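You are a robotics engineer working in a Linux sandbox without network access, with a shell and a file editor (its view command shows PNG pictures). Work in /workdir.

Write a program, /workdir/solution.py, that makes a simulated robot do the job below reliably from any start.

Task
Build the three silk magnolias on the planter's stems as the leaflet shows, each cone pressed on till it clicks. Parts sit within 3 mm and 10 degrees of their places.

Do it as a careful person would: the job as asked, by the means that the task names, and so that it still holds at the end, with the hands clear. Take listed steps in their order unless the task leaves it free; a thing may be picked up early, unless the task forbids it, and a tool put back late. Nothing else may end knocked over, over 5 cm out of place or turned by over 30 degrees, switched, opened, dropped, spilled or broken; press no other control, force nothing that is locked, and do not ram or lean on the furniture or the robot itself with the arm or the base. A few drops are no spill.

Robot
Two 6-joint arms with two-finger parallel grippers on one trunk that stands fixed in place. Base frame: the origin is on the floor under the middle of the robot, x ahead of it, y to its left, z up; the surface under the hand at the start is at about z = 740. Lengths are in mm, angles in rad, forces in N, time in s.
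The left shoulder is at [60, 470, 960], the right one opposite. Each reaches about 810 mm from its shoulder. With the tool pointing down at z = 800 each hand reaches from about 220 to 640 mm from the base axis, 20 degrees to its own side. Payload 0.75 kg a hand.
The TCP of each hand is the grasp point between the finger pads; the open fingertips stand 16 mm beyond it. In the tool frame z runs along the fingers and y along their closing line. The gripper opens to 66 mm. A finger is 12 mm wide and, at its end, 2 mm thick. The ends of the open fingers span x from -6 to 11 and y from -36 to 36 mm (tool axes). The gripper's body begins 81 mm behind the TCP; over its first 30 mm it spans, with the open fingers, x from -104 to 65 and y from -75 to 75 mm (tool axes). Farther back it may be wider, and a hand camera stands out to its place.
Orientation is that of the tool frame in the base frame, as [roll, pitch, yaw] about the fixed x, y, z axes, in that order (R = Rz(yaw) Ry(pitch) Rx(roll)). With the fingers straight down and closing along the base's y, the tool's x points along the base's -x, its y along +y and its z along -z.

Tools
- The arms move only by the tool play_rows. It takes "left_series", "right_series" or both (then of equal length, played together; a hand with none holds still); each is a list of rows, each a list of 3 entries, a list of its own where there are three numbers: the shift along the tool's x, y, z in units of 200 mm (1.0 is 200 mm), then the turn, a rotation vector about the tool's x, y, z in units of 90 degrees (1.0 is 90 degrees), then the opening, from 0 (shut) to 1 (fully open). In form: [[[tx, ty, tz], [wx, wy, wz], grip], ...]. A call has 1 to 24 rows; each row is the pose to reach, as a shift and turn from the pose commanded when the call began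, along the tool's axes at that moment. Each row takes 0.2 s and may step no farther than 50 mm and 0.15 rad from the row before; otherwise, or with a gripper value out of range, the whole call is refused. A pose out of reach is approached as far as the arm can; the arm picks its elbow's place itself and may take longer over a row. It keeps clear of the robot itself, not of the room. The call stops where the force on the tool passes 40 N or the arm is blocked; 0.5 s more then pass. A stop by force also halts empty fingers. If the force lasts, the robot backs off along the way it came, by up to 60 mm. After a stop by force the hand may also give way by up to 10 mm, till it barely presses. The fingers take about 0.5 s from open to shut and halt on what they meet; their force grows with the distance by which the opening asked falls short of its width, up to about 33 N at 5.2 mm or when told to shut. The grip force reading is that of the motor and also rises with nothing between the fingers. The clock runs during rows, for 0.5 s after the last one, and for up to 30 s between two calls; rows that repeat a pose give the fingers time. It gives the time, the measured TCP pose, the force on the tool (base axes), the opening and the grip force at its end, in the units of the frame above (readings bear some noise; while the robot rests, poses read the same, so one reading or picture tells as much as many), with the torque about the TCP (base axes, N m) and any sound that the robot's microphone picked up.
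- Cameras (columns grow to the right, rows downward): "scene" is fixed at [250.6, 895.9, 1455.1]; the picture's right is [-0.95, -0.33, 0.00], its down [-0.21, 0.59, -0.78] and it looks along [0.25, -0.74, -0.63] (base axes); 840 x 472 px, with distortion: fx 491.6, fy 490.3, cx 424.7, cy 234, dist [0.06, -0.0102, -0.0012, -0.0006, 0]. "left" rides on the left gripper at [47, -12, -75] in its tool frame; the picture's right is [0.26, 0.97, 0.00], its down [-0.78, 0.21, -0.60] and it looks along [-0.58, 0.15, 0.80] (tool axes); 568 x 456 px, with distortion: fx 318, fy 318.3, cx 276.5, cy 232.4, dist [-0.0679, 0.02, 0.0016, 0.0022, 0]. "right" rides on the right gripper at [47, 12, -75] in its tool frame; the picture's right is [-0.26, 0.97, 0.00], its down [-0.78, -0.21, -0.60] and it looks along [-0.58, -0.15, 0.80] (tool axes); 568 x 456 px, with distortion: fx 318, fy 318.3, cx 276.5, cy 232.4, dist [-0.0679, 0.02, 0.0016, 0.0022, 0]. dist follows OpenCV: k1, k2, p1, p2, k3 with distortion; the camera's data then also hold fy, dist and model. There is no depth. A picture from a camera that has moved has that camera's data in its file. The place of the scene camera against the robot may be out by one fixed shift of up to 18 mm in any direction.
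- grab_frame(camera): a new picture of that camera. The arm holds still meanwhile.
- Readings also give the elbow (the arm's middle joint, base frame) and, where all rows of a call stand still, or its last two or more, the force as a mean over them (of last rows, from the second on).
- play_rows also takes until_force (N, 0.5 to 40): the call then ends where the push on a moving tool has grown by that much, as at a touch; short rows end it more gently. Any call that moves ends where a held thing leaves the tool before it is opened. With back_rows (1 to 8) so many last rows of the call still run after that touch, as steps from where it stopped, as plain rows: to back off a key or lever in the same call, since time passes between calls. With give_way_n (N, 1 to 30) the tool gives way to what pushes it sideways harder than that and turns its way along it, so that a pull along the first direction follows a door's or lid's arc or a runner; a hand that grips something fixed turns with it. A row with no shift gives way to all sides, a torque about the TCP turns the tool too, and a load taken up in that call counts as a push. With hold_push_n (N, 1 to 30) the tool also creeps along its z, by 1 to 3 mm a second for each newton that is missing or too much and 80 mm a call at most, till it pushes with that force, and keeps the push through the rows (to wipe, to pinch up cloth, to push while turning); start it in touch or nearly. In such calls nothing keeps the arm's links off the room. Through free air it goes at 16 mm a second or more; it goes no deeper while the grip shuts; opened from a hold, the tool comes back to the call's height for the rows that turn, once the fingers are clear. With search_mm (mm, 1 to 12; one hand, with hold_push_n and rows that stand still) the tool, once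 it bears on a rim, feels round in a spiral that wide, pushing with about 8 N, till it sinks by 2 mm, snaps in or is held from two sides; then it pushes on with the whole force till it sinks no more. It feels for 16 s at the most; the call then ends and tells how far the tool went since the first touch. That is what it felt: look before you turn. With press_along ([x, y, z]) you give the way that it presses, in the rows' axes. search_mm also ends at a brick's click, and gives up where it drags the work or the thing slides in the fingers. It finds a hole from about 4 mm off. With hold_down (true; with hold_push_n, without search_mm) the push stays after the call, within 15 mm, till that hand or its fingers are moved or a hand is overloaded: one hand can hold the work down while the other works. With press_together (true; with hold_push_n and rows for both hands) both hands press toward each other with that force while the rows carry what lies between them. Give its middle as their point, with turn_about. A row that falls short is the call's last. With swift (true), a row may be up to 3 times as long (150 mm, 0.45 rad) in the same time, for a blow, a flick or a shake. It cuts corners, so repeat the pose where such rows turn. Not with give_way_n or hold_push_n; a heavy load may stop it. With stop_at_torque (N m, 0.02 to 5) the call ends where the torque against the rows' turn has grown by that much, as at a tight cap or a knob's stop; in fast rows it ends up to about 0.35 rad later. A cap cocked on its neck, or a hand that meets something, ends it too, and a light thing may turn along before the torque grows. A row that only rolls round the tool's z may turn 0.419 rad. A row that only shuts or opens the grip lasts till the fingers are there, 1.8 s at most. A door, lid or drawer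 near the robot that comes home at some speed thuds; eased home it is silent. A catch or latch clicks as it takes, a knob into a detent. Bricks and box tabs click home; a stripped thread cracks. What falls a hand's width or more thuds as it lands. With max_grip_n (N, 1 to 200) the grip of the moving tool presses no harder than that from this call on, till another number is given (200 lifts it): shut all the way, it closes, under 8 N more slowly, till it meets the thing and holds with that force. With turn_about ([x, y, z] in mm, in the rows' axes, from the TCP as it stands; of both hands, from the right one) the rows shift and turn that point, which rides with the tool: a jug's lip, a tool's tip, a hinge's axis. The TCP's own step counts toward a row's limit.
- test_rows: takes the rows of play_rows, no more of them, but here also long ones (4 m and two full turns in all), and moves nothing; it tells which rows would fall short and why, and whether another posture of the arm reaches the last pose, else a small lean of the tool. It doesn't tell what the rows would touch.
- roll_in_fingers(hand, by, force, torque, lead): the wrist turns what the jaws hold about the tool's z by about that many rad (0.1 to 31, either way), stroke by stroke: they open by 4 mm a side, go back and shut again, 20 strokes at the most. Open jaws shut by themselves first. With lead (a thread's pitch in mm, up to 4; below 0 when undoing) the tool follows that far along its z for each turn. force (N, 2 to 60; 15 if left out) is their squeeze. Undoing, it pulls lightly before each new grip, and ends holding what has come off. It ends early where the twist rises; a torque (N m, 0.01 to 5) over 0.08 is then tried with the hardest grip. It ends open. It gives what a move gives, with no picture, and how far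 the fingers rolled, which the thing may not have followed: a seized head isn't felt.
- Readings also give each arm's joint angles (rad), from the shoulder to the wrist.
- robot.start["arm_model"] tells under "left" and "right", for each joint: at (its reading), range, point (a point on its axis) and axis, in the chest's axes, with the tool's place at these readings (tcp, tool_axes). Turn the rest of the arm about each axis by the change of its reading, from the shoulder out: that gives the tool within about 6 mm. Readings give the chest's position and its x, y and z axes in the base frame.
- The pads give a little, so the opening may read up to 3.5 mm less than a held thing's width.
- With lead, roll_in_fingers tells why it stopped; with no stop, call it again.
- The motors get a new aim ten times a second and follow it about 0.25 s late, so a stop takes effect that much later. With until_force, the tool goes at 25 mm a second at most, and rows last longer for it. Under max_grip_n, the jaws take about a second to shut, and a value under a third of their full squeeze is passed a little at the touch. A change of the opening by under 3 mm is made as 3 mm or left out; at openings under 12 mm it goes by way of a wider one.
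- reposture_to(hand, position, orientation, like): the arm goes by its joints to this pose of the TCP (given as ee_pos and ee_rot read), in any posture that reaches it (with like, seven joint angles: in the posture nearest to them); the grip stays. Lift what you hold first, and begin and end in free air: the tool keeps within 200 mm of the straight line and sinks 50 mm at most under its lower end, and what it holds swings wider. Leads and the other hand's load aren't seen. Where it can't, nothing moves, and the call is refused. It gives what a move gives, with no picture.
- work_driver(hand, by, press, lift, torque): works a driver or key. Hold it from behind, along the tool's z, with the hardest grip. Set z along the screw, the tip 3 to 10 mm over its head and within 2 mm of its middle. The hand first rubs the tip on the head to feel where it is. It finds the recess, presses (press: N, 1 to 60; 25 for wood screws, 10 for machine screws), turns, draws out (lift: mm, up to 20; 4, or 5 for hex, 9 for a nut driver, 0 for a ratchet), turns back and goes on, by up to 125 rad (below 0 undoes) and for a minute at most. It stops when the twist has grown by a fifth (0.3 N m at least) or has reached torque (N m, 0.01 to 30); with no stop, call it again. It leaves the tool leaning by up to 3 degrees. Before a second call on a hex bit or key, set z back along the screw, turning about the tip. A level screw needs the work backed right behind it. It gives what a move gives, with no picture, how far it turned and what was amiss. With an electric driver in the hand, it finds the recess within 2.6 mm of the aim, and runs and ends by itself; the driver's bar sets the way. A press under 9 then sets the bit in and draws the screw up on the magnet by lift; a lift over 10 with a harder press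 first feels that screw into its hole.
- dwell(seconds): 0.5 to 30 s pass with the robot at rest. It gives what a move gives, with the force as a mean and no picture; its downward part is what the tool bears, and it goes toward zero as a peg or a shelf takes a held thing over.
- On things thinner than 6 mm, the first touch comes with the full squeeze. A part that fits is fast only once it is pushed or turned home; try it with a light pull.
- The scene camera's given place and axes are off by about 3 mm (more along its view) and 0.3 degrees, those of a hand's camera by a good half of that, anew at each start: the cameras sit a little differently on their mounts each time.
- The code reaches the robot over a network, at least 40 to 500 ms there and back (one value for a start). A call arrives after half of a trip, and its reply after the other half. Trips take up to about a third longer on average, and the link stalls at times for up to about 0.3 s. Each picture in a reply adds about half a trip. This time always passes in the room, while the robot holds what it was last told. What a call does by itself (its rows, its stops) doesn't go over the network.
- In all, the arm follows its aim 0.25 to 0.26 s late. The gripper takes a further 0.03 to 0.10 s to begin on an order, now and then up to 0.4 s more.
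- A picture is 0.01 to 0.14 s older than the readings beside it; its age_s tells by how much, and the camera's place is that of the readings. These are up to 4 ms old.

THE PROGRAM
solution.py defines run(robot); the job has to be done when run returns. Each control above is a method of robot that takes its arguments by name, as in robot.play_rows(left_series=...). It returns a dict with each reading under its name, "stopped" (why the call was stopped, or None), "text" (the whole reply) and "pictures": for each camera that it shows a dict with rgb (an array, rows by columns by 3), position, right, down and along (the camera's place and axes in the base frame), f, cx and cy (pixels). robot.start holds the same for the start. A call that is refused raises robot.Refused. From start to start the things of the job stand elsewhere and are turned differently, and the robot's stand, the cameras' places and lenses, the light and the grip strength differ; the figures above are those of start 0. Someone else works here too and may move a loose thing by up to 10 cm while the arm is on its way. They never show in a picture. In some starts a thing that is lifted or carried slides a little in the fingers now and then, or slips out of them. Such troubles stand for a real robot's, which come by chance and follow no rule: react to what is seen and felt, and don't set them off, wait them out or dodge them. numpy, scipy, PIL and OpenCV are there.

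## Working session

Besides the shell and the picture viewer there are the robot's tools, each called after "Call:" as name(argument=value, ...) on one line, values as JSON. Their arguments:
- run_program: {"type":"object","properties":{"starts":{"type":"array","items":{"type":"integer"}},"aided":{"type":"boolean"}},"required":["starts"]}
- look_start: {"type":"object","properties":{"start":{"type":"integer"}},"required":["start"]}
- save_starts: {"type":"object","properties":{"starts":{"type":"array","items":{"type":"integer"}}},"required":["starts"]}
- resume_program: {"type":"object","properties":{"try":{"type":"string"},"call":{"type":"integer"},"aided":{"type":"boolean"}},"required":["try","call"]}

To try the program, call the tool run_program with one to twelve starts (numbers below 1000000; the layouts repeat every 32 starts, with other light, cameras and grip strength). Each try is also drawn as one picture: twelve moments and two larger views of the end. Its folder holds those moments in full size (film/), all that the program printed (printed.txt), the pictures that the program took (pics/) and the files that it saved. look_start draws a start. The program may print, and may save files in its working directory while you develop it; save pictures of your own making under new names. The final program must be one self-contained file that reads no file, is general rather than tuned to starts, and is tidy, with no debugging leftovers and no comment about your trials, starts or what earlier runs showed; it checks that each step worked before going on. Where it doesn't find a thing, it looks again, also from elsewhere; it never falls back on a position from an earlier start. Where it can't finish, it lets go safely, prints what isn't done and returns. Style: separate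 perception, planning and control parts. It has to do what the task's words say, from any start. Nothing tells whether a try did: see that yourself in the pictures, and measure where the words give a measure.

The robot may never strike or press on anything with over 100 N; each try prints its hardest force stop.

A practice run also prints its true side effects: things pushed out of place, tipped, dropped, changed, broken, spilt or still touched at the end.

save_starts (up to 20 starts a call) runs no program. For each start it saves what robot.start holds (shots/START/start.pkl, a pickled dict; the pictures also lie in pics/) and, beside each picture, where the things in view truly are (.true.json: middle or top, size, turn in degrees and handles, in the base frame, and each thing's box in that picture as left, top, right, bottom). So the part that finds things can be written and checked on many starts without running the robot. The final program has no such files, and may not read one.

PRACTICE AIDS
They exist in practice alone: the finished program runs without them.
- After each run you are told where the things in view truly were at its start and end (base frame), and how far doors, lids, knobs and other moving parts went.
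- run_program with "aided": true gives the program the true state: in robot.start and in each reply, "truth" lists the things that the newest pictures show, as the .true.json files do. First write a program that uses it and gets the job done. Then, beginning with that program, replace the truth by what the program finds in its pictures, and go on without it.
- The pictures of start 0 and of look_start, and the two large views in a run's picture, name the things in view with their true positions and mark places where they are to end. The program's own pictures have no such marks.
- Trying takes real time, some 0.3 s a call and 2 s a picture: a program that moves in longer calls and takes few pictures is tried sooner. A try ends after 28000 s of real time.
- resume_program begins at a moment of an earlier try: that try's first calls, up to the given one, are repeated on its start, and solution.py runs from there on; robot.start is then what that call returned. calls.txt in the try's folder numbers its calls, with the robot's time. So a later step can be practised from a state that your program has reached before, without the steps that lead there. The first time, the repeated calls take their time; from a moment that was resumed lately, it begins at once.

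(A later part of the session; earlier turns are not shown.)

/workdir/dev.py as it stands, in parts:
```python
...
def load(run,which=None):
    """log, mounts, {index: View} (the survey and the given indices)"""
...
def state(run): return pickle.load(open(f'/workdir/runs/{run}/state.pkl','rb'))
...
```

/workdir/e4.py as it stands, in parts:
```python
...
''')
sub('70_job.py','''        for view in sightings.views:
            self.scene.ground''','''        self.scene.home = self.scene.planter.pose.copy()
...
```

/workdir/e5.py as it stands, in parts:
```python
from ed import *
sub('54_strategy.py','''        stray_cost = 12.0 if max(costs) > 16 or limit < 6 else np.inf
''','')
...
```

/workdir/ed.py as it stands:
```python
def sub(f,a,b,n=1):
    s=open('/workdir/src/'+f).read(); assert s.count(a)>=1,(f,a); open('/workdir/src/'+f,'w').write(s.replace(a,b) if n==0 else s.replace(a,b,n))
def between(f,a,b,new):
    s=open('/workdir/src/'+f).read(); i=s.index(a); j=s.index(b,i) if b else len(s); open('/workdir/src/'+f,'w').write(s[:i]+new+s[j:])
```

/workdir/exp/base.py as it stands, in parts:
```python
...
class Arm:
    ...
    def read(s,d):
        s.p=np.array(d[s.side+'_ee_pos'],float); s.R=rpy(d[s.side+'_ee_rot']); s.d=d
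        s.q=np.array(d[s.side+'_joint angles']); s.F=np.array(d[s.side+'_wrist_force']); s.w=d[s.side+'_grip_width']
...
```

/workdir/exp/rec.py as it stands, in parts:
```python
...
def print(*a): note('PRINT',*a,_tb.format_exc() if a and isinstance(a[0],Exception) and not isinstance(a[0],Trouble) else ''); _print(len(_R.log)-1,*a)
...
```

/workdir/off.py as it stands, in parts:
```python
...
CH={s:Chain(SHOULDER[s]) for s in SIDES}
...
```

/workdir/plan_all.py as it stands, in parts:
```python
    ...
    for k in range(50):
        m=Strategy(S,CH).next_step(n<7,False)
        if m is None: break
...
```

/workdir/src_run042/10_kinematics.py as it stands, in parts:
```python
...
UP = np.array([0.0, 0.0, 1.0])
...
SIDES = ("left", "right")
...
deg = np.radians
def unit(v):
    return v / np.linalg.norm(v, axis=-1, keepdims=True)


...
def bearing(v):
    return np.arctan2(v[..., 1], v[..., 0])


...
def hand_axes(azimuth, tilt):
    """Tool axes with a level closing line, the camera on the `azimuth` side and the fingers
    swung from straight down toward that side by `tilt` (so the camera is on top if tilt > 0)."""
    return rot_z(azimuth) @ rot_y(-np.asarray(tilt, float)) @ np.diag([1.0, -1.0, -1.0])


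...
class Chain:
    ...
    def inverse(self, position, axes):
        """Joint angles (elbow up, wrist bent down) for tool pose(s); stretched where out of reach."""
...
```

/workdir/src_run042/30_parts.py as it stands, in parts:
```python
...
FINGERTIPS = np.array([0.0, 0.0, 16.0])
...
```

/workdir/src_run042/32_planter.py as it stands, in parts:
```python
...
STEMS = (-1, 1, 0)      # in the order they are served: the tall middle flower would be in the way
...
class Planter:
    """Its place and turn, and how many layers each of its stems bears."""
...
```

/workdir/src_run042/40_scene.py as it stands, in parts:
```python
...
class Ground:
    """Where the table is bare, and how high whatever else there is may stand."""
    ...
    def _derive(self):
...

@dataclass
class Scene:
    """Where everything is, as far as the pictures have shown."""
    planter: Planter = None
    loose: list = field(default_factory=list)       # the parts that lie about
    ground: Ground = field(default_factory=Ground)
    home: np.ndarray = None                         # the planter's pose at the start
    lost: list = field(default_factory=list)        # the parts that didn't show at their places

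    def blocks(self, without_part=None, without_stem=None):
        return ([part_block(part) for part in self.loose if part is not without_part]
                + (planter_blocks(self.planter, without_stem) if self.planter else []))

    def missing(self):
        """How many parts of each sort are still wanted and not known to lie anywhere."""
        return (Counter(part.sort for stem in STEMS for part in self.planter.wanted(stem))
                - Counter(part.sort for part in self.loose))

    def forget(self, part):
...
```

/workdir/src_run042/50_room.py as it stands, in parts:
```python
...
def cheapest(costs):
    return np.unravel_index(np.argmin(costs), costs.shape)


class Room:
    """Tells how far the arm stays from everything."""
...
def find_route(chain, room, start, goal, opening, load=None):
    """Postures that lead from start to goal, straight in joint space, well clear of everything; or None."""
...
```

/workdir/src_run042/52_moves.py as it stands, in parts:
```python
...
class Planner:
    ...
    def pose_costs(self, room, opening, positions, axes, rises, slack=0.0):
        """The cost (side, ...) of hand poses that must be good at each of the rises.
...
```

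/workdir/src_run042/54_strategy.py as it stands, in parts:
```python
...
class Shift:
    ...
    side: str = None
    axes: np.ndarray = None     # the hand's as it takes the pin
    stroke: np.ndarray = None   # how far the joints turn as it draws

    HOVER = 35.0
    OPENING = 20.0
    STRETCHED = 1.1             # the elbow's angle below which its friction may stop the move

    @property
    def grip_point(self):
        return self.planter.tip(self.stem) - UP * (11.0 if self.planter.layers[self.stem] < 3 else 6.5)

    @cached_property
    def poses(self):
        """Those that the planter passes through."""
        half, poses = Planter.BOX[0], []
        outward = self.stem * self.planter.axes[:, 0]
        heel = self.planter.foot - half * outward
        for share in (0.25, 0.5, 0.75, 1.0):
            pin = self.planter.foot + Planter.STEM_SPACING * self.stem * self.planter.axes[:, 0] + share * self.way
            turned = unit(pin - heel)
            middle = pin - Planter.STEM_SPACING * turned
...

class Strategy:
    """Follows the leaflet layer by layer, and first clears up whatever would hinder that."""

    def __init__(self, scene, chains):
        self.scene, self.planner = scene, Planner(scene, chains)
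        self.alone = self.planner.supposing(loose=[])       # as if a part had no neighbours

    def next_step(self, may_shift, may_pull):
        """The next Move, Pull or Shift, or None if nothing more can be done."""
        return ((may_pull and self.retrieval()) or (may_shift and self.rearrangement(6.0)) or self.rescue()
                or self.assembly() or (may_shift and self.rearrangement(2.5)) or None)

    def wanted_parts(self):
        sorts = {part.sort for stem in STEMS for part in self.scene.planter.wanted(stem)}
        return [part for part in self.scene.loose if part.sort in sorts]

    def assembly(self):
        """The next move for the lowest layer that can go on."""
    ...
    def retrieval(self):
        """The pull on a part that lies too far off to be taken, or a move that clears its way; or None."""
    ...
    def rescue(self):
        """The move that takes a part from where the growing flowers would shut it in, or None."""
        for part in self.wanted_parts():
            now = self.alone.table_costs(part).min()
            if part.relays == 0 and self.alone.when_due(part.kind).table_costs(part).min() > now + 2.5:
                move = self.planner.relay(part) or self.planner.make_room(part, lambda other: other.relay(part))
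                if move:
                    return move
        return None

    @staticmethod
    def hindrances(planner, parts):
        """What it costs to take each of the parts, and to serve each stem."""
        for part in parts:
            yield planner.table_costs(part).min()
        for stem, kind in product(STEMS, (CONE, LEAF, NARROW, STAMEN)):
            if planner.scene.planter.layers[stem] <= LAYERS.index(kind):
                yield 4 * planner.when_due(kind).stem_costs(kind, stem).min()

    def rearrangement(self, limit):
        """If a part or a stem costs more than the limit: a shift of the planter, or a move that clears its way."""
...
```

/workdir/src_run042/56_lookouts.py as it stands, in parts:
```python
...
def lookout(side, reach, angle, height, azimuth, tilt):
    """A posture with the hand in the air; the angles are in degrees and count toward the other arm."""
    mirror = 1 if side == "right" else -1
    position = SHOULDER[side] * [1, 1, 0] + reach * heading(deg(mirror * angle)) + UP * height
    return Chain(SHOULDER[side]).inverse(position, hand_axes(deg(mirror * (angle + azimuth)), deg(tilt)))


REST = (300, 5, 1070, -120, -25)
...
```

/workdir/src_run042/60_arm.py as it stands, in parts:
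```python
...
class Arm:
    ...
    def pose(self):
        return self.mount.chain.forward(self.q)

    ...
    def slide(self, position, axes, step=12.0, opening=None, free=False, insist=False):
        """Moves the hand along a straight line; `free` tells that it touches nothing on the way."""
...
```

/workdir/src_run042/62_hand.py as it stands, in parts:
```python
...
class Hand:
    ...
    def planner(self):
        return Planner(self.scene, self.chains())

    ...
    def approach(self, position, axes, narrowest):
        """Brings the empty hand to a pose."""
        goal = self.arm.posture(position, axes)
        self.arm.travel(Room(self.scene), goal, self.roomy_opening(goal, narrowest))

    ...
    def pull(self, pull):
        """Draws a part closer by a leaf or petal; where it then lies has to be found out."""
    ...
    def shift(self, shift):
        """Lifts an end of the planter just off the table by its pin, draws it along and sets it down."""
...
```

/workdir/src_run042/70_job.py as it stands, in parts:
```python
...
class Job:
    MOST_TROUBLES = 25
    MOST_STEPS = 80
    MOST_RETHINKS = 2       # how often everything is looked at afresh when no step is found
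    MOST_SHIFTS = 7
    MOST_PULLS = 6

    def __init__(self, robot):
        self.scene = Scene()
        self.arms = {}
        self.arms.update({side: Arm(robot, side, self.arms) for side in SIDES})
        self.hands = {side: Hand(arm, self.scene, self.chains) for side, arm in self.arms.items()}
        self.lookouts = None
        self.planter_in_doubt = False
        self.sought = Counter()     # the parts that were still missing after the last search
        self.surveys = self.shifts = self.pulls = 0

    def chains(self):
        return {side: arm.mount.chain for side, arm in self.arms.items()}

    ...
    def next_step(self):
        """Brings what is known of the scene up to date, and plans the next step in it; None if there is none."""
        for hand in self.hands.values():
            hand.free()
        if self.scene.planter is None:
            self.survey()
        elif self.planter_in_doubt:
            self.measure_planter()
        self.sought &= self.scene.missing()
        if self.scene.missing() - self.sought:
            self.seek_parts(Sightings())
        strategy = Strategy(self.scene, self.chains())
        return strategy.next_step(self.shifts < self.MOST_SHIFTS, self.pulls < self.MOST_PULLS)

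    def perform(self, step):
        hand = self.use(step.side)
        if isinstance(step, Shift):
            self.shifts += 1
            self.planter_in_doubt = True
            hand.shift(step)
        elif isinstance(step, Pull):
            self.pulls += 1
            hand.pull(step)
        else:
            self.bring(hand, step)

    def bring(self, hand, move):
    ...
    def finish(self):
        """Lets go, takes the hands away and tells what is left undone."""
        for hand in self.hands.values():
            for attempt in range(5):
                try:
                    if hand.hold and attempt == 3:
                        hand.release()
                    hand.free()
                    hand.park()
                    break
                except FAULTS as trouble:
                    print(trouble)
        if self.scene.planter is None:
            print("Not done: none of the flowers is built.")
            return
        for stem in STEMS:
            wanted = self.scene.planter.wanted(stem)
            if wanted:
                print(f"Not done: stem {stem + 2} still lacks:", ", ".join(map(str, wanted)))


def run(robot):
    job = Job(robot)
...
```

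```bash
cd /workdir && sed -n 1,98p src/40_scene.py; cat src/56_lookouts.py; grep -n "def hand_axes" -A14 src/10_kinematics.py; grep -n "^PAD\|^FINGERTIPS\|^REST\|^TABLE\|def lookout" -A1 src/*.py; cat exp/rec.py mkres.py off.py; ls runs | awk -F_start '{print $2%32, $0}' | sort -n | awk '$1==0||$1==2||$1==6||$1==21||$1==13||$1==26'
```

```text
# =============================================================================
# Perception: the whole scene
# =============================================================================

class Ground:
    """Where the table is bare, and how high whatever else there is may stand."""

    STEP = 5.0
    CLUTTER = 25.0      # the height granted to unknown things
    SLOPE = 2.5         # of the leaflet, which leans back from its lower edge

    def __init__(self):
        self.grid = level_grid(WORK_LOW, WORK_HIGH, self.STEP, TABLE)
        self.wood = np.zeros(self.grid.shape[:2], bool)
        self.known = self.wood.copy()
        self.unseen = np.ones(self.wood.shape)      # how much a place wants another look
        self._derive()

    def add_view(self, view, planter):
        tints, eye = view.tints(self.grid), view.camera.origin
        self.wood |= ndimage.binary_opening(is_wood(tints) & (unit(eye - self.grid)[..., 2] > 0.45), np.ones((4, 4)))
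        self.unseen[np.isfinite(tints[0]) & good_sight(eye, self.grid) & planter.shows(eye, self.grid)] *= 0.35
        self._derive()

    def doubt(self, place, radius, weight):
        """Asks for another look round a place."""
        near = np.linalg.norm((self.grid - place)[..., :2], axis=-1) < radius
        self.unseen[near] = np.maximum(self.unseen[near], weight)

    def wanted_points(self):
        """Points all over the table, and how much each wants another look."""
        on_table = (ndimage.distance_transform_edt(~self.wood) * self.STEP < 55) & (self.height < TABLE + 100)
        weights = cv2.blur(self.unseen * np.where(on_table, 1.0, 0.02), (5, 5))
        return self.grid[2::5, 2::5].reshape(-1, 3), weights[2::5, 2::5].ravel()

    def add_blocks(self, blocks):
        """Notes that the table is hidden by known things only round these blocks."""
        self.known |= nearest_block(self.grid, blocks) < 15
        self._derive()

    def _derive(self):
        foreign = ndimage.binary_opening(np.pad(~(self.wood | self.known), 3, "edge"), np.ones((3, 3)))
        foreign = foreign[3:-3, 3:-3]
        enclosed = ndimage.binary_fill_holes(ndimage.binary_closing(self.wood, np.ones((3, 3))))
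        self.level = ~foreign & (enclosed | self.known)
        flanked = (self.wood.cumsum(1) > 0) & (self.wood[:, ::-1].cumsum(1)[:, ::-1] > 0)
        behind = foreign & (flanked | ~self.wood.any(1, keepdims=True)) & (self.grid[..., 0] > 640)
        behind[-1] = True
        labels, _ = ndimage.label(ndimage.binary_opening(np.pad(behind, 6, "edge"), np.ones((7, 7)))[6:-6, 6:-6])
        leaflet = np.isin(labels, labels[-1][labels[-1] > 0])
        rise = self.SLOPE * self.STEP * np.cumsum(leaflet, axis=0)
        self.height = TABLE + ndimage.maximum_filter(np.maximum(self.CLUTTER * foreign, rise), 3)

    def cells(self, points):
        index = np.round((points[..., :2] - WORK_LOW) / self.STEP).astype(int)
        return tuple(np.moveaxis(np.clip(index, 0, np.array(self.wood.shape) - 1), -1, 0))


def block_distance(x, y, block):
    """Level distances to an upright block with round corners, which is given as
    (x, y, yaw, half length, half width, corner radius, top)."""
    at_x, at_y, yaw, length, width, radius, _ = map(float, block)
    dx, dy, c, s = x - at_x, y - at_y, float(np.cos(yaw)), float(np.sin(yaw))
    along, across = np.maximum(abs(dx * c + dy * s) - length, 0), np.maximum(abs(dy * c - dx * s) - width, 0)
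    return np.sqrt(along ** 2 + across ** 2) - radius


def nearest_block(points, blocks):
    """Level distances from points to the nearest of some blocks."""
    x, y = (points[..., k].astype(np.float32) for k in range(2))
    return np.min([block_distance(x, y, block) for block in blocks], axis=0)


def part_block(part):
    radius = {LEAF: 16.5, CONE: 8.0}.get(part.kind, part.kind.radius)
    top = part.middle[2] + 12 if part.kind is CONE else part.origin[2] + part.kind.height
    return (*part.middle[:2], part.yaw, part.kind.radius - radius, 0.0, radius, top)


def box_block(pose):
    return (*pose, *Planter.BOX[:2], 0.0, TABLE + Planter.BOX[2])


def planter_blocks(planter, without_stem=None):
    """The box, the stems and, with a margin as a touch would spin them, the parts on the stems."""
    blocks = [box_block(planter.pose)]
    for stem in STEMS:
        if stem:
            bend = planter.collar(stem) - 22 * stem * planter.axes[:, 0]
            blocks.append((*bend[:2], planter.pose[2], 22.0, 0.0, 4.0, TABLE + 95))
        if stem != without_stem:
            blocks.append((*planter.tip(stem)[:2], 0.0, 0.0, 0.0, 8.0, planter.tip(stem)[2]))
            blocks.extend(np.add(part_block(part), [0, 0, 0, 0, 0, 6, 4]) for part in planter.parts(stem))
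    return blocks




# =============================================================================
# Planning: where to look from
# =============================================================================

def lookout(side, reach, angle, height, azimuth, tilt):
    """A posture with the hand in the air; the angles are in degrees and count toward the other arm."""
    mirror = 1 if side == "right" else -1
    position = SHOULDER[side] * [1, 1, 0] + reach * heading(deg(mirror * angle)) + UP * height
    return Chain(SHOULDER[side]).inverse(position, hand_axes(deg(mirror * (angle + azimuth)), deg(tilt)))


REST = (300, 5, 1070, -120, -25)
# These look over an arm's half of the table with the wrist in varied postures, as calibration needs.
SURVEY = ((370, 15, 1020, -30, 40), (560, 55, 1020, -45, 40), (470, 35, 1020, -60, 30),
          (540, 15, 1020, -75, 30), (500, 25, 1050, -90, 30), (530, 35, 1020, -135, 0),
          (550, 30, 1050, 165, -20), (510, 20, 1020, 105, 20), (590, 45, 1020, 45, 30))


class Lookouts:
    """Chooses postures from which the hand cameras see given points."""

    def __init__(self, samples):
        """Takes a picture of each hand, to know which part of it the open fingers leave free."""
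        self.samples, self.postures = samples, {}
        for side in SIDES:
            q = np.array([lookout(side, *values) for values in product(
                (320, 420, 510, 590), range(-10, 75, 14), (990, 1050), range(0, 360, 30), (-10, 15, 40))])
            self.postures[side] = q[(joint_margin(q) > 0.08) & (q[:, 2] > 0.9)]

    def best(self, scene, points, weights, shunned):
        """The side and posture that show most of the weighted points from none of the shunned places,
        which points they show, and where the camera then is."""
        options = []
        for side, sample in self.samples.items():
            mount, q = sample.mount, self.postures[side]
            eyes, axes = mount.camera_pose(q - mount.offsets)
            usable = Room(scene).clearance(mount.chain, q, 66.0) > 25
            for place in shunned:
                usable &= np.linalg.norm(eyes - place, axis=1) > 70
            q, eyes, axes = q[usable], eyes[usable, None], axes[usable]
            local = (points - eyes) @ axes
            pixels = local[..., :2] / np.maximum(local[..., 2:], 1) * sample.camera.focal + sample.camera.centre
            free = np.pad(np.isfinite(sample.image[..., 0]), 1)
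            free = cv2.erode(free.astype(np.uint8), np.ones((41, 41), np.uint8)) > 0
            columns, rows = np.moveaxis(np.clip(pixels, 0, np.array(free.shape[::-1]) - 1).astype(int), -1, 0)
            seen = free[rows, columns] & good_sight(eyes, points) & scene.planter.shows(eyes, points)
            gains = (seen * unit(eyes - points)[..., 2] * (900 - np.linalg.norm(eyes - points, axis=2))) @ weights
            k = np.argmax(gains)
            options.append((gains[k], side, q[k], seen[k], eyes[k, 0]))
        return max(options, key=lambda option: option[0])[1:]
69:def hand_axes(azimuth, tilt):
70-    """Tool axes with a level closing line, the camera on the `azimuth` side and the fingers
71-    swung from straight down toward that side by `tilt` (so the camera is on top if tilt > 0)."""
72-    return rot_z(azimuth) @ rot_y(-np.asarray(tilt, float)) @ np.diag([1.0, -1.0, -1.0])
73-
74-
75-def joint_margin(q):
76-    """How far q lies inside the usable joint ranges (negative outside or out of reach)."""
77-    return np.minimum(q - JOINT_LOW, JOINT_HIGH - q).min(-1)
78-
79-
80-class Chain:
81-    """The links of an arm whose shoulder has the given place and axes."""
82-
83-    def __init__(self, shoulder, frame=np.eye(3)):
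src/10_kinematics.py:8:TABLE = 740.0
src/10_kinematics.py-9-WORK_LOW, WORK_HIGH = (230.0, -520.0), (850.0, 620.0)     # the corners of the table area in reach
--
src/30_parts.py:296:PAD = np.array([0.0, 0.0, 10.0])        # the point between the pads that is set on a part's axis
src/30_parts.py:297:FINGERTIPS = np.array([0.0, 0.0, 16.0])
src/30_parts.py-298-
--
src/56_lookouts.py:7:def lookout(side, reach, angle, height, azimuth, tilt):
src/56_lookouts.py-8-    """A posture with the hand in the air; the angles are in degrees and count toward the other arm."""
--
src/56_lookouts.py:14:REST = (300, 5, 1070, -120, -25)
src/56_lookouts.py-15-# These look over an arm's half of the table with the wrist in varied postures, as calibration needs.
import pickle as _pickle, traceback as _tb
np.set_printoptions(precision=2,suppress=True,linewidth=200)
class Rec:
    """dev only: logs every call"""
    def __init__(s,robot): s._r=robot; s.start=robot.start; s.Refused=robot.Refused; s.log=[('start',{},s.strip(robot.start))]; s.truth=None; s.t=0
    def strip(s,d): return {**d,'pictures':{c:{k:v for k,v in p.items() if k!='rgb'} for c,p in d.get('pictures',{}).items()}}
    def __getattr__(s,name):
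        f=getattr(s._r,name)
        def g(**k):
            try: d=f(**k)
            except s.Refused as e: s.log.append((name,k,{'refused':str(e)})); raise
            s.log.append((name,k,s.strip(d)))
            if name=='grab_frame': s.truth=d.get('truth')
            else: s.t=d.get('t')
            if d.get('stopped') or d.get('heard'): note('EVENT',d.get('stopped'),d.get('heard'))
            return d
        return g
    def dump(s): _pickle.dump(s.log,open('log.pkl','wb'))
_R=None; _J=None; _S={}
def note(*a): open('notes.txt','a').write('%d %.0f '%(len(_R.log)-1,getattr(_R,'t',0) or 0)+' '.join(map(str,a))+'\n')
def _wrap(owner,name,after=None,before=None):
    g=globals(); f=g[name] if owner is None else getattr(owner,name)
    def w(*a,**k):
        if before: before(*a,**k)
        r=f(*a,**k)
        if after: after(r,*a,**k)
        return r
    g.__setitem__(name,w) if owner is None else setattr(owner,name,w)
def _near(p):
    T=[t for t in (_R.truth or []) if p.kind.name in t['name']]
    if not T: return ''
    t=min(T,key=lambda t:np.linalg.norm(t['centre']-p.middle))
    return 'TRUE d%s yaw%.0f tilt%s'%(np.round(t['centre']-p.middle),np.degrees(wrap(deg(t['yaw'])-p.yaw,2*np.pi/(p.kind.lobes or 1))),t['tilt'])
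def _state():
    _S[len(_R.log)-1]=dict(errors={s:a.mount.errors.copy() for s,a in _J.arms.items()},planter=(_J.scene.planter.pose.copy(),dict(_J.scene.planter.layers)),loose=[(p.kind.name,p.pink,p.origin,p.axes) for p in _J.scene.loose],wood=np.packbits(_J.scene.ground.wood),known=np.packbits(_J.scene.ground.known))
_H={}
def _fh(r,v,h):
    _H[len(_R.log)-1]=(h.part.kind.name,h.part.pink,h.origin,h.axes)
    note('  hold',None if r is None else (np.round(r.origin+r.axes[:,2]*r.part.kind.hub/2-h.origin-h.axes[:,2]*h.part.kind.hub/2,1),'%.1f'%np.degrees(log_rot(r.axes@h.axes.T)[1])),'w',_J.arms[v.mount.side].width,_near((r or h).part_at(*v.hand)))
_wrap(None,'fit_hold',_fh)
_wrap(None,'refind',lambda r,v,p:note('  refind',r and (np.round(r.middle-p.middle,1)[:2],'%.0f'%np.degrees(wrap(r.yaw-p.yaw))),_near(r or p)))
_wrap(None,'find_pin_through_hole',lambda r,v,e:note('  pin',None if r is None else np.round(r-e,1)[:2]))
_wrap(None,'find_pin_over_stamens',lambda r,v,e:note('  pinS',None if r is None else np.round(r-e,1)[:2]))
_wrap(None,'find_turn_on_pin',lambda r,v,p:note('  turn',len(v),None if r is None else '%.0f'%np.degrees(r),_near(p)))
_wrap(None,'fit_cone_hold',lambda r,v,h:_fh(r,v,h))
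_wrap(None,'calibrate',lambda r,*a:note('calibrated',len(a[1].holes),'%.2f'%r))
_wrap(None,'find_planter',lambda r,v,b=None:note('planter',len(v),r and r.pose,r and r.fit(v).found,r and '%.2f'%r.fit(v).share,[(t['centre'],t['yaw'],t['tilt']) for t in _R.truth or [] if t['name']=='stem planter']))
_wrap(Hand,'carry_out',None,lambda h,m:(_state(),note('MOVE',m.part,np.round(m.part.middle[:2]),m.side,np.degrees([m.azimuth,m.tilt]),'->',m.stem if m.stem is not None else np.round(m.goal.middle[:2]),'%.1f'%m.cost)))
_wrap(Hand,'shift',lambda r,h,s:note('  shifted',h.scene.planter.pose),lambda h,s:(_state(),note('SHIFT',s.side,s.stem,s.way,h.scene.planter.pose,s.poses[-1],'stroke',s.stroke)))
_wrap(Hand,'lower',lambda r,h,o,a,n=3:note('  lower',np.round(h.held.origin-o,1)))
_wrap(Hand,'enter',lambda r,h,s,a:note('  entered',np.round(h.held.origin-h.tip(s),1),'pinerr',h.pin_errors.get(s)))
_wrap(Arm,'sink',lambda r,a,d,f=0:f and note('  sink',np.round(_J.hands[a.side].held.origin-_J.hands[a.side].tip(_J.hands[a.side].move.stem),1),'elbow %.2f'%a.q[2]))
_wrap(Arm,'push',lambda r,a,f:note('  push',f[2],np.round(a.pose[0]+a.pose[1]@PAD,1),a.reply[a.side+'_wrist_force']))
_wrap(Job,'look_at',lambda r,j,*a:note('look',r[0].mount.side,np.round(r[0].camera.origin),'missing',[(k.name,p,n) for (k,p),n in j.scene.missing().items()]))
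_print=print
def print(*a): note('PRINT',*a,_tb.format_exc() if a and isinstance(a[0],Exception) and not isinstance(a[0],Trouble) else ''); _print(len(_R.log)-1,*a)
_wrap(Arm,'grip',lambda r,a,o:o==0 and note('  grip',a.width,np.round(a.pose[0]+a.pose[1]@PAD,1)))
def _job(r,j,robot):
    global _J; _J=j
_wrap(Job,'__init__',_job)
_run=run
def run(robot):
    global _R
    _R=Rec(robot)
    try: _run(_R); note('END')
    except Exception: note('CRASH',_tb.format_exc()); raise
    finally: _R.dump(); _pickle.dump((_S,_H),open('state.pkl','wb'))
_wrap(Hand,'pull',None,lambda h,u:(_state(),note('PULL',u.part,u.part.middle[:2],'%.0f'%np.degrees(u.part.yaw),u.side,'tip',(u.position+u.axes@FINGERTIPS-u.part.origin)@u.part.axes,'way',u.goal.origin-u.part.origin)))
# usage: mkres.py STEPS RUN:CALL ... -> exp/res.py (dev only: restores the job's state for resume_program)
exec(open('dev.py').read())
import base64,zlib
D={}
for a in sys.argv[2:]:
    run,call=a.split(':'); call=int(call); L,M,V=load(run,[]); S=state(run)[0]; s=S[min(k for k in S if k>=call)]
    t=[d['t'] for n,k,d in L[:call+1] if 't' in d][-1]
    D[run]=dict(s=s,home=S[min(S)]['planter'][0],t=t,pairs={k:M[k].pairs[:25] for k in SIDES},cast={k:M[k].cast for k in SIDES},key=L[0][2]['pictures']['left']['f'])
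def plain(x):
    if isinstance(x,np.ndarray): return ('A',x.tolist(),str(x.dtype))
    if isinstance(x,dict): return {k:plain(v) for k,v in x.items()}
    if isinstance(x,(list,tuple)): return [plain(v) for v in x]
    return x.item() if isinstance(x,np.generic) else x
open('exp/res.py','w').write('''import base64,zlib
def _arr(x):
    if isinstance(x,tuple): return np.array(x[1],x[2])
    if isinstance(x,dict): return {k:_arr(v) for k,v in x.items()}
    return [_arr(v) for v in x] if isinstance(x,list) else x
_D=_arr(_pickle.loads(zlib.decompress(base64.b64decode(%r))))
Job.MOST_STEPS=%d
def _restore(j):
    d=min(_D.values(),key=lambda d:abs(d['t']-_R.start['t'])); s=d['s']; g=j.scene.ground; n=g.wood.size
    for k,a in j.arms.items():
        a.mount.pairs=[tuple(p) for p in d['pairs'][k]]; a.mount.errors=s['errors'][k]; a.mount.cast=d['cast'][k]
    g.wood=np.unpackbits(s['wood'])[:n].reshape(g.wood.shape)>0; g.known=np.unpackbits(s['known'])[:n].reshape(g.wood.shape)>0; g._derive(); g.unseen*=0.05
    K={k.name:k for k in LAYERS}
    j.scene.planter=Planter(s['planter'][0].copy(),dict(s['planter'][1])); j.scene.loose=[Part(K[k],p,o,a) for k,p,o,a in s['loose']]; j.scene.home=d['home']
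    j.lookouts=Lookouts({k:a.look() for k,a in j.arms.items()})
Job.survey=_restore
_mi=Mount.__init__
def _minit(m,side,start):
    if side not in start['pictures']: start={**start,'pictures':_R._r.grab_frame(camera=side)['pictures']}; _R.start['pictures'].update(start['pictures'])
    _mi(m,side,start)
Mount.__init__=_minit
'''%(base64.b64encode(zlib.compress(pickle.dumps(plain(D),2))),int(sys.argv[1])))
exec(open('dev.py').read())
import warnings; warnings.simplefilter('ignore')
KN={'leaf pair':LEAF,'wide petal ring':WIDE,'narrow petal ring':NARROW,'stamen ring':STAMEN,'flower cone':CONE}
CH={s:Chain(SHOULDER[s]) for s in SIDES}
def scenes():
    SC=pickle.load(open('/workdir/scenes.pkl','rb')); K={k.name:k for k in LAYERS}; out=[]
    for S in SC:
        g=Ground(); g.wood,g.known=S.ground.wood,S.ground.known; g._derive()
        out.append(Scene(Planter(S.planter.pose),[Part(K[p.kind.name],p.pink,p.origin,p.axes) for p in S.loose],g))
    for s,S in enumerate(out):
        S.planter.pose[2]=wrap(S.planter.pose[2]+np.pi/2,np.pi)-np.pi/2
        for p in S.loose:
            if p.kind in(WIDE,NARROW):
                t=min([t for t in truth(s) if t['name']==p.kind.name],key=lambda t:np.linalg.norm(t['centre'][:2]-p.middle[:2]))
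                if abs(wrap(deg(t['yaw'])-p.yaw,deg(120)))>deg(30): p.axes=rot_z(p.yaw+deg(60))
    return out
0 004_start0
0 011_start0
0 012_start0
0 018_start0
0 021_start0
0 022_start32
0 023_start64
0 024_start64
0 032_start96
0 041_start128
2 011_start2
2 014_start2
2 017_start2
2 021_start2
2 023_start66
2 032_start98
2 042_start130
6 017_start6
6 021_start6
6 023_start70
6 024_start70
6 032_start102
6 034_start102
6 036_start102
6 038_start102
6 042_start134
13 012_start13
13 017_start13
13 018_start13
13 019_start13
13 022_start45
13 024_start77
13 039_start109
21 015_start21
21 017_start21
21 018_start21
21 019_start21
21 020_start21
21 025_start85
21 041_start117
26 014_start26
26 017_start26
26 021_start26
26 022_start58
26 025_start90
26 031_start90
26 041_start122
```

```bash
cd /workdir && export OMP_NUM_THREADS=1 OPENBLAS_NUM_THREADS=1 && cat ed.py && cat > /tmp/e1.py <<'EOF'
exec(open('/workdir/ed.py').read())
sub('40_scene.py','''    def blocks(self, without_part=None, without_stem=None):''','''    @property
    def way_home(self):
        """From where the planter stands to where it stood."""
        return np.r_[(self.home - self.planter.pose)[:2], 0.0]

    def blocks(self, without_part=None, without_stem=None):''')
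sub('54_strategy.py','''class Strategy:
    """Follows the leaflet layer by layer, and first clears up whatever would hinder that."""
''','''@dataclass
class Nudge:
    """One arm pushes the planter along the table, with both fingertips low against its long side."""
    side: str
    position: np.ndarray    # the tool's, as it touches
    axes: np.ndarray
    way: np.ndarray

    TOLERANCE = 44.0            # how far from its place the planter may be left
    TILTS = deg([50, 53, 56])   # at which the hand fits between the table and the flowers
    HEIGHT = 40.0
    OPENING = 60.0
    RUN_UP = 50.0


class Strategy:
    """Follows the leaflet layer by layer, and first clears up whatever would hinder that."""
''')
between('54_strategy.py','    def next_step(self, may_shift, may_pull):','    def wanted_parts(self):','''    def next_step(self, barred):
        """The next Move, Pull, Shift or Nudge that is not of a barred class, or None if nothing more can be done."""
        if self.scene.planter.complete:
            return None if Nudge in barred else self.restoration()
        return ((Pull not in barred and self.retrieval()) or (Shift not in barred and self.rearrangement(6.0))
                or self.rescue() or self.assembly() or (Shift not in barred and self.rearrangement(2.5)) or None)

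''')
sub('54_strategy.py','''    @staticmethod
    def hindrances(planner, parts):''','''    def restoration(self):
        """The nudge that puts the planter back if it has been drawn far from its place, or None."""
        scene, across = self.scene, self.scene.planter.axes[:, 1]
        way = across * (across @ scene.way_home)
        if np.linalg.norm(scene.way_home) < Nudge.TOLERANCE or np.linalg.norm(way) < 10:
            return None
        axes = hand_axes(bearing(way), Nudge.TILTS)
        positions = scene.planter.foot - unit(way) * Planter.BOX[1] + UP * Nudge.HEIGHT - axes @ FINGERTIPS
        ends = ((Room(scene), -unit(way) * Nudge.RUN_UP), (Room(replace(scene, planter=None)), way))
        costs = sum(self.planner.pose_costs(room, Nudge.OPENING, positions + shift, axes, (0.0,)) for room, shift in ends)
        side, k = best = cheapest(costs)
        return Nudge(SIDES[side], positions[k], axes[k], way) if np.isfinite(costs[best]) else None

    @staticmethod
    def hindrances(planner, parts):''')
open('/workdir/src/62_hand.py','a').write('''
    def nudge(self, nudge):
        """Pushes the planter slowly along the table, and backs out from under the flowers."""
        arm, forward = self.arm, unit(nudge.way)
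        self.approach(nudge.position - forward * Nudge.RUN_UP, nudge.axes, Nudge.OPENING)
        try:
            arm.slide(nudge.position + nudge.way, nudge.axes, step=3)
        finally:
            pushed = (arm.pose[0] - nudge.position) @ forward
            self.scene.planter.pose[:2] += max(pushed, 0) * forward[:2]
            arm.slide(nudge.position + forward * (pushed - Nudge.RUN_UP), nudge.axes, step=6)
''')
sub('70_job.py','''    MOST_SHIFTS = 7
    MOST_PULLS = 6
''','''    MOST_USES = {Shift: 7, Pull: 6, Nudge: 3}
''')
sub('70_job.py','''        self.surveys = self.shifts = self.pulls = 0
''','''        self.uses = Counter()       # of each class of step
        self.surveys = 0
''')
sub('70_job.py','''        strategy = Strategy(self.scene, self.chains())
        return strategy.next_step(self.shifts < self.MOST_SHIFTS, self.pulls < self.MOST_PULLS)
''','''        barred = [sort for sort, most in self.MOST_USES.items() if self.uses[sort] >= most]
        return Strategy(self.scene, self.chains()).next_step(barred)
''')
between('70_job.py','        if isinstance(step, Shift):','        else:\n            self.bring(hand, step)','''        self.uses[type(step)] += 1
        self.planter_in_doubt |= isinstance(step, (Shift, Nudge))
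        if isinstance(step, Shift):
            hand.shift(step)
        elif isinstance(step, Nudge):
            hand.nudge(step)
        elif isinstance(step, Pull):
            hand.pull(step)
''')
sub('70_job.py','''                print(f"Not done: stem {stem + 2} still lacks:", ", ".join(map(str, wanted)))
''','''                print(f"Not done: stem {stem + 2} still lacks:", ", ".join(map(str, wanted)))
        if (distance := np.linalg.norm(self.scene.way_home)) > Nudge.TOLERANCE:
            print(f"Not done: the planter is left {distance:.0f} mm from where it stood.")
''')
EOF
python3 /tmp/e1.py && diff -r src_run042 src; python3 build.py && python3 lint.py; awk 'length>120{print FILENAME": "FNR}' src/*.py
```

```text
def sub(f,a,b,n=1):
    s=open('/workdir/src/'+f).read(); assert s.count(a)>=1,(f,a); open('/workdir/src/'+f,'w').write(s.replace(a,b) if n==0 else s.replace(a,b,n))
def between(f,a,b,new):
    s=open('/workdir/src/'+f).read(); i=s.index(a); j=s.index(b,i) if b else len(s); open('/workdir/src/'+f,'w').write(s[:i]+new+s[j:])
diff -r src_run042/40_scene.py src/40_scene.py
107a108,112
>     @property
>     def way_home(self):
>         """From where the planter stands to where it stood."""
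>         return np.r_[(self.home - self.planter.pose)[:2], 0.0]
> 
diff -r src_run042/54_strategy.py src/54_strategy.py
43a44,58
> @dataclass
> class Nudge:
>     """One arm pushes the planter along the table, with both fingertips low against its long side."""
>     side: str
>     position: np.ndarray    # the tool's, as it touches
>     axes: np.ndarray
>     way: np.ndarray
> 
>     TOLERANCE = 44.0            # how far from its place the planter may be left
>     TILTS = deg([50, 53, 56])   # at which the hand fits between the table and the flowers
>     HEIGHT = 40.0
>     OPENING = 60.0
>     RUN_UP = 50.0
> 
> 
51,54c66,71
<     def next_step(self, may_shift, may_pull):
<         """The next Move, Pull or Shift, or None if nothing more can be done."""
<         return ((may_pull and self.retrieval()) or (may_shift and self.rearrangement(6.0)) or self.rescue()
<                 or self.assembly() or (may_shift and self.rearrangement(2.5)) or None)
---
>     def next_step(self, barred):
>         """The next Move, Pull, Shift or Nudge that is not of a barred class, or None if nothing more can be done."""
>         if self.scene.planter.complete:
>             return None if Nudge in barred else self.restoration()
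>         return ((Pull not in barred and self.retrieval()) or (Shift not in barred and self.rearrangement(6.0))
>                 or self.rescue() or self.assembly() or (Shift not in barred and self.rearrangement(2.5)) or None)
102a120,132
> 
>     def restoration(self):
>         """The nudge that puts the planter back if it has been drawn far from its place, or None."""
>         scene, across = self.scene, self.scene.planter.axes[:, 1]
>         way = across * (across @ scene.way_home)
>         if np.linalg.norm(scene.way_home) < Nudge.TOLERANCE or np.linalg.norm(way) < 10:
>             return None
>         axes = hand_axes(bearing(way), Nudge.TILTS)
>         positions = scene.planter.foot - unit(way) * Planter.BOX[1] + UP * Nudge.HEIGHT - axes @ FINGERTIPS
>         ends = ((Room(scene), -unit(way) * Nudge.RUN_UP), (Room(replace(scene, planter=None)), way))
>         costs = sum(self.planner.pose_costs(room, Nudge.OPENING, positions + shift, axes, (0.0,)) for room, shift in ends)
>         side, k = best = cheapest(costs)
>         return Nudge(SIDES[side], positions[k], axes[k], way) if np.isfinite(costs[best]) else None
diff -r src_run042/62_hand.py src/62_hand.py
421a422,432
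> 
>     def nudge(self, nudge):
>         """Pushes the planter slowly along the table, and backs out from under the flowers."""
>         arm, forward = self.arm, unit(nudge.way)
>         self.approach(nudge.position - forward * Nudge.RUN_UP, nudge.axes, Nudge.OPENING)
>         try:
>             arm.slide(nudge.position + nudge.way, nudge.axes, step=3)
>         finally:
>             pushed = (arm.pose[0] - nudge.position) @ forward
>             self.scene.planter.pose[:2] += max(pushed, 0) * forward[:2]
>             arm.slide(nudge.position + forward * (pushed - Nudge.RUN_UP), nudge.axes, step=6)
diff -r src_run042/70_job.py src/70_job.py
14,15c14
<     MOST_SHIFTS = 7
<     MOST_PULLS = 6
---
>     MOST_USES = {Shift: 7, Pull: 6, Nudge: 3}
25c24,25
<         self.surveys = self.shifts = self.pulls = 0
---
>         self.uses = Counter()       # of each class of step
>         self.surveys = 0
137,138c137,138
<         strategy = Strategy(self.scene, self.chains())
<         return strategy.next_step(self.shifts < self.MOST_SHIFTS, self.pulls < self.MOST_PULLS)
---
>         barred = [sort for sort, most in self.MOST_USES.items() if self.uses[sort] >= most]
>         return Strategy(self.scene, self.chains()).next_step(barred)
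141a142,143
>         self.uses[type(step)] += 1
>         self.planter_in_doubt |= isinstance(step, (Shift, Nudge))
143,144d144
<             self.shifts += 1
<             self.planter_in_doubt = True
145a146,147
>         elif isinstance(step, Nudge):
>             hand.nudge(step)
147d148
<             self.pulls += 1
200a202,203
>         if (distance := np.linalg.norm(self.scene.way_home)) > Nudge.TOLERANCE:
>             print(f"Not done: the planter is left {distance:.0f} mm from where it stood.")
LONG 54_strategy.py 130 122 costs = sum(self.planner.pose_costs(room, Nudge.OPENING, positions + s
never loaded: ['__init__', '__str__', '_']
undefined: set()
blank runs: [] single before banner []
src/54_strategy.py: 130
```

```bash
cd /workdir && export OMP_NUM_THREADS=1 OPENBLAS_NUM_THREADS=1 && python3 - <<'EOF'
exec(open('/workdir/ed.py').read())
sub('54_strategy.py','''        costs = sum(self.planner.pose_costs(room, Nudge.OPENING, positions + shift, axes, (0.0,)) for room, shift in ends)
''','''        costs = sum(self.planner.pose_costs(room, Nudge.OPENING, positions + step, axes, (0.0,)) for room, step in ends)
''')
sub('../plan_all.py','next_step(n<7,False)','next_step([Pull,Nudge]+[Shift]*(n>=7))')
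EOF
python3 build.py; python3 lint.py; cat dev.py | head -30; cat > t_nudge.py <<'EOF'
exec(open('off.py').read())
import glob,os
for d in sorted(glob.glob('runs/0[2-4]*')):
    if not os.path.exists(d+'/state.pkl') or int(d[5:8])<21: continue
    try: S=pickle.load(open(d+'/state.pkl','rb'))[0]
    except Exception as e: continue
    if not S: continue
    a,s=S[min(S)],S[max(S)]
    home,pose=a['planter'][0],s['planter'][0]
    if np.linalg.norm((home-pose)[:2])<30: continue
    g=Ground(); n=g.wood.size
    g.wood=np.unpackbits(s['wood'])[:n].reshape(g.wood.shape)>0; g.known=np.unpackbits(s['known'])[:n].reshape(g.wood.shape)>0; g._derive()
    sc=Scene(Planter(pose.copy(),dict.fromkeys(STEMS,5)),[],g,home)
    Nudge.TOLERANCE=20
    st=Strategy(sc,CH); N=st.next_step([])
    w=sc.way_home@sc.planter.axes
    print(d[5:],int(d.split('start')[1])%32,'dist %.0f along %.0f across %.0f turn %.0f'%(np.linalg.norm(w),w[0],w[1],np.degrees(pose[2]-home[2])),'calls',max(S),sum(s['planter'][1].values()),N and (N.side,'tilt %.0f'%np.degrees(np.arccos(-N.axes[2,2])),'az %.0f'%np.degrees(bearing(N.way)),np.round(CH[N.side].inverse(N.position+N.way,N.axes),2),find_route(CH[N.side],Room(sc),lookout(N.side,*REST),CH[N.side].inverse(N.position-unit(N.way)*50,N.axes),66) is not None))
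EOF
python3 t_nudge.py
```

```text
never loaded: ['__init__', '__str__', '_']
undefined: set()
blank runs: [] single before banner []
import os,glob,pickle,json,sys,time
exec(''.join(open(f).read() for f in sorted(glob.glob('/workdir/src/*.py'))))
np.set_printoptions(precision=2,suppress=True,linewidth=200)
def start(s): return pickle.load(open(f'/workdir/shots/{s%32}/start.pkl','rb'))
def truth(s):
    T={}
    for c in ('scene','left','right'):
        for t in json.load(open(f'/workdir/shots/{s%32}/pics/000_{c}.true.json'))['things']: T[(t['name'],tuple(t['centre']))]=t
    return list(T.values())
def save(name,rgb): cv2.imwrite('/workdir/v/'+name+'.png',np.ascontiguousarray(rgb[...,::-1] if rgb.ndim==3 else rgb))
def tile(ims,cols):
    ims=[np.dstack([i]*3) if i.ndim==2 else i for i in ims]
    H=max(i.shape[0] for i in ims);W=max(i.shape[1] for i in ims)
    ims=[cv2.copyMakeBorder(i.astype(np.uint8),0,H-i.shape[0],0,W-i.shape[1],0) for i in ims]
    while len(ims)%cols: ims.append(np.zeros_like(ims[0]))
    return np.vstack([np.hstack(ims[i:i+cols]) for i in range(0,len(ims),cols)])
def picture(run,L,i):
    s=L[i][1]['camera']; p=dict(L[i][2]['pictures'][s])
    if 'rgb' not in p: p['rgb']=cv2.imread(sorted(glob.glob(f'/workdir/runs/{run}/pics/*.png'),key=lambda f:int(os.path.basename(f).split('_')[0]))[3+sum(l[0]=='grab_frame' for l in L[:i])])[...,::-1].copy()
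    return p
def load(run,which=None):
    """log, mounts, {index: View} (the survey and the given indices)"""
    L=pickle.load(open(glob.glob(f'/workdir/runs/{run}/log.pkl')[0],'rb')); M={s:Mount(s,L[0][2]) for s in SIDES}; V={}; n_=0
    for i,(n,k,d) in enumerate(L):
        if n in('play_rows','start','reposture_to','dwell') and 'refused' not in d: last=d
        if n=='grab_frame' and k['camera']!='scene':
            s=k['camera']; M[s].compare(d['pictures'][s],*read_pose(last,s)); n_+=1
            if n_<=18 or which is None or i in which:
                v=V[i]=View(picture(run,L,i),M[s],last[s+'_grip_width']); v.last=last; v.index=i; v.truth=d.get('truth')
    for s in SIDES: balance_colours(M[s],[v for v in V.values() if v.mount.side==s][:9])
021_start2 2 dist 37 along -2 across -37 turn -17 calls 637 14 ('left', 'tilt 50', 'az -21', array([-1.03,  0.92,  1.27,  1.22,  0.53,  1.5 ]), True)
021_start26 26 dist 60 along -19 across -57 turn -1 calls 808 14 ('left', 'tilt 50', 'az 20', array([-0.9 ,  0.91,  1.29,  1.09,  0.96,  1.2 ]), True)
021_start5 5 dist 36 along 32 across -16 turn 12 calls 591 14 ('left', 'tilt 50', 'az -79', array([-0.48,  0.73,  1.7 , -1.46,  0.65, -1.02]), True)
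021_start6 6 dist 40 along -13 across -38 turn 17 calls 500 14 ('left', 'tilt 50', 'az 18', array([-1.  ,  0.82,  1.49,  1.14,  0.95,  1.07]), True)
022_start32 0 dist 47 along 40 across -23 turn -24 calls 545 14 ('left', 'tilt 50', 'az -17', array([-0.76,  0.79,  1.57,  1.64,  0.35,  1.18]), True)
022_start43 11 dist 40 along 14 across -37 turn -17 calls 497 14 ('left', 'tilt 50', 'az -18', array([-0.99,  0.83,  1.47,  1.4 ,  0.51,  1.28]), True)
022_start45 13 dist 40 along -14 across -37 turn 17 calls 490 14 None
022_start46 14 dist 39 along -14 across -37 turn -20 calls 595 14 ('right', 'tilt 50', 'az 66', array([0.65, 0.73, 1.69, 1.79, 0.39, 1.  ]), True)
022_start58 26 dist 33 along -19 across -27 turn -25 calls 554 14 ('left', 'tilt 50', 'az -3', array([-0.79,  0.74,  1.66,  1.55,  0.54,  1.07]), True)
023_start64 0 dist 67 along -65 across -18 turn -21 calls 572 14 ('left', 'tilt 50', 'az -14', array([-0.56,  0.7 ,  1.75,  2.14,  0.29,  0.78]), True)
023_start66 2 dist 55 along -22 across -50 turn -19 calls 516 14 ('left', 'tilt 50', 'az -23', array([-0.99,  0.88,  1.37,  1.33,  0.46,  1.43]), True)
023_start69 5 dist 36 along 31 across -18 turn 15 calls 571 14 ('left', 'tilt 50', 'az -76', array([-0.49,  0.71,  1.73, -1.53,  0.61, -1.  ]), True)
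023_start70 6 dist 79 along 5 across -79 turn 16 calls 638 14 None
024_start64 0 dist 46 along 39 across -24 turn -24 calls 563 14 ('left', 'tilt 50', 'az -17', array([-0.76,  0.78,  1.57,  1.65,  0.35,  1.17]), True)
024_start70 6 dist 76 along 5 across -76 turn 15 calls 602 14 None
024_start75 11 dist 40 along 14 across -37 turn -17 calls 493 14 ('left', 'tilt 50', 'az -18', array([-0.99,  0.83,  1.48,  1.41,  0.51,  1.28]), True)
024_start77 13 dist 40 along -13 across -38 turn 17 calls 564 14 None
024_start78 14 dist 43 along -33 across -27 turn -18 calls 527 14 ('right', 'tilt 50', 'az 68', array([0.67, 0.72, 1.72, 1.81, 0.4 , 0.96]), True)
025_start85 21 dist 61 along -30 across -52 turn 0 calls 561 14 ('left', 'tilt 50', 'az -2', array([-0.93,  0.74,  1.66,  1.45,  0.64,  1.05]), True)
025_start87 23 dist 33 along -33 across 2 turn -3 calls 491 14 None
031_start90 26 dist 31 along -12 across -28 turn -24 calls 549 14 ('left', 'tilt 50', 'az -2', array([-0.81,  0.76,  1.63,  1.49,  0.57,  1.1 ]), True)
032_start101 5 dist 40 along 35 across -19 turn 15 calls 599 14 ('left', 'tilt 50', 'az -76', array([-0.5 ,  0.71,  1.75, -1.55,  0.6 , -0.98]), True)
032_start102 6 dist 70 along 9 across -70 turn 3 calls 478 11 None
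032_start94 30 dist 43 along 42 across -9 turn -4 calls 531 14 None
032_start96 0 dist 44 along 37 across -24 turn -23 calls 543 14 ('left', 'tilt 50', 'az -16', array([-0.75,  0.78,  1.57,  1.65,  0.35,  1.17]), True)
032_start98 2 dist 55 along -10 across -54 turn -21 calls 557 14 ('left', 'tilt 50', 'az -25', array([-0.99,  0.89,  1.35,  1.32,  0.43,  1.47]), True)
032_start99 3 dist 30 along -12 across -28 turn 13 calls 522 14 ('right', 'tilt 50', 'az -3', array([ 0.89,  0.98,  1.14, -1.11,  0.76, -1.46]), True)
039_start107 11 dist 39 along 13 across -37 turn -16 calls 461 14 ('left', 'tilt 50', 'az -17', array([-0.99,  0.83,  1.47,  1.4 ,  0.52,  1.28]), True)
039_start109 13 dist 39 along -14 across -36 turn 17 calls 598 14 None
039_start110 14 dist 42 along -32 across -26 turn -17 calls 566 14 ('right', 'tilt 50', 'az 68', array([0.66, 0.72, 1.72, 1.79, 0.41, 0.97]), True)
041_start117 21 dist 66 along 35 across 56 turn -1 calls 560 14 ('left', 'tilt 50', 'az -3', array([-0.91,  0.73,  1.7 ,  1.49,  0.62,  1.03]), True)
041_start122 26 dist 32 along 17 across 26 turn -26 calls 525 14 ('left', 'tilt 50', 'az -4', array([-0.79,  0.74,  1.66,  1.55,  0.54,  1.07]), True)
041_start128 0 dist 46 along -40 across 23 turn -24 calls 518 14 ('left', 'tilt 50', 'az -17', array([-0.76,  0.78,  1.57,  1.66,  0.35,  1.17]), True)
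```

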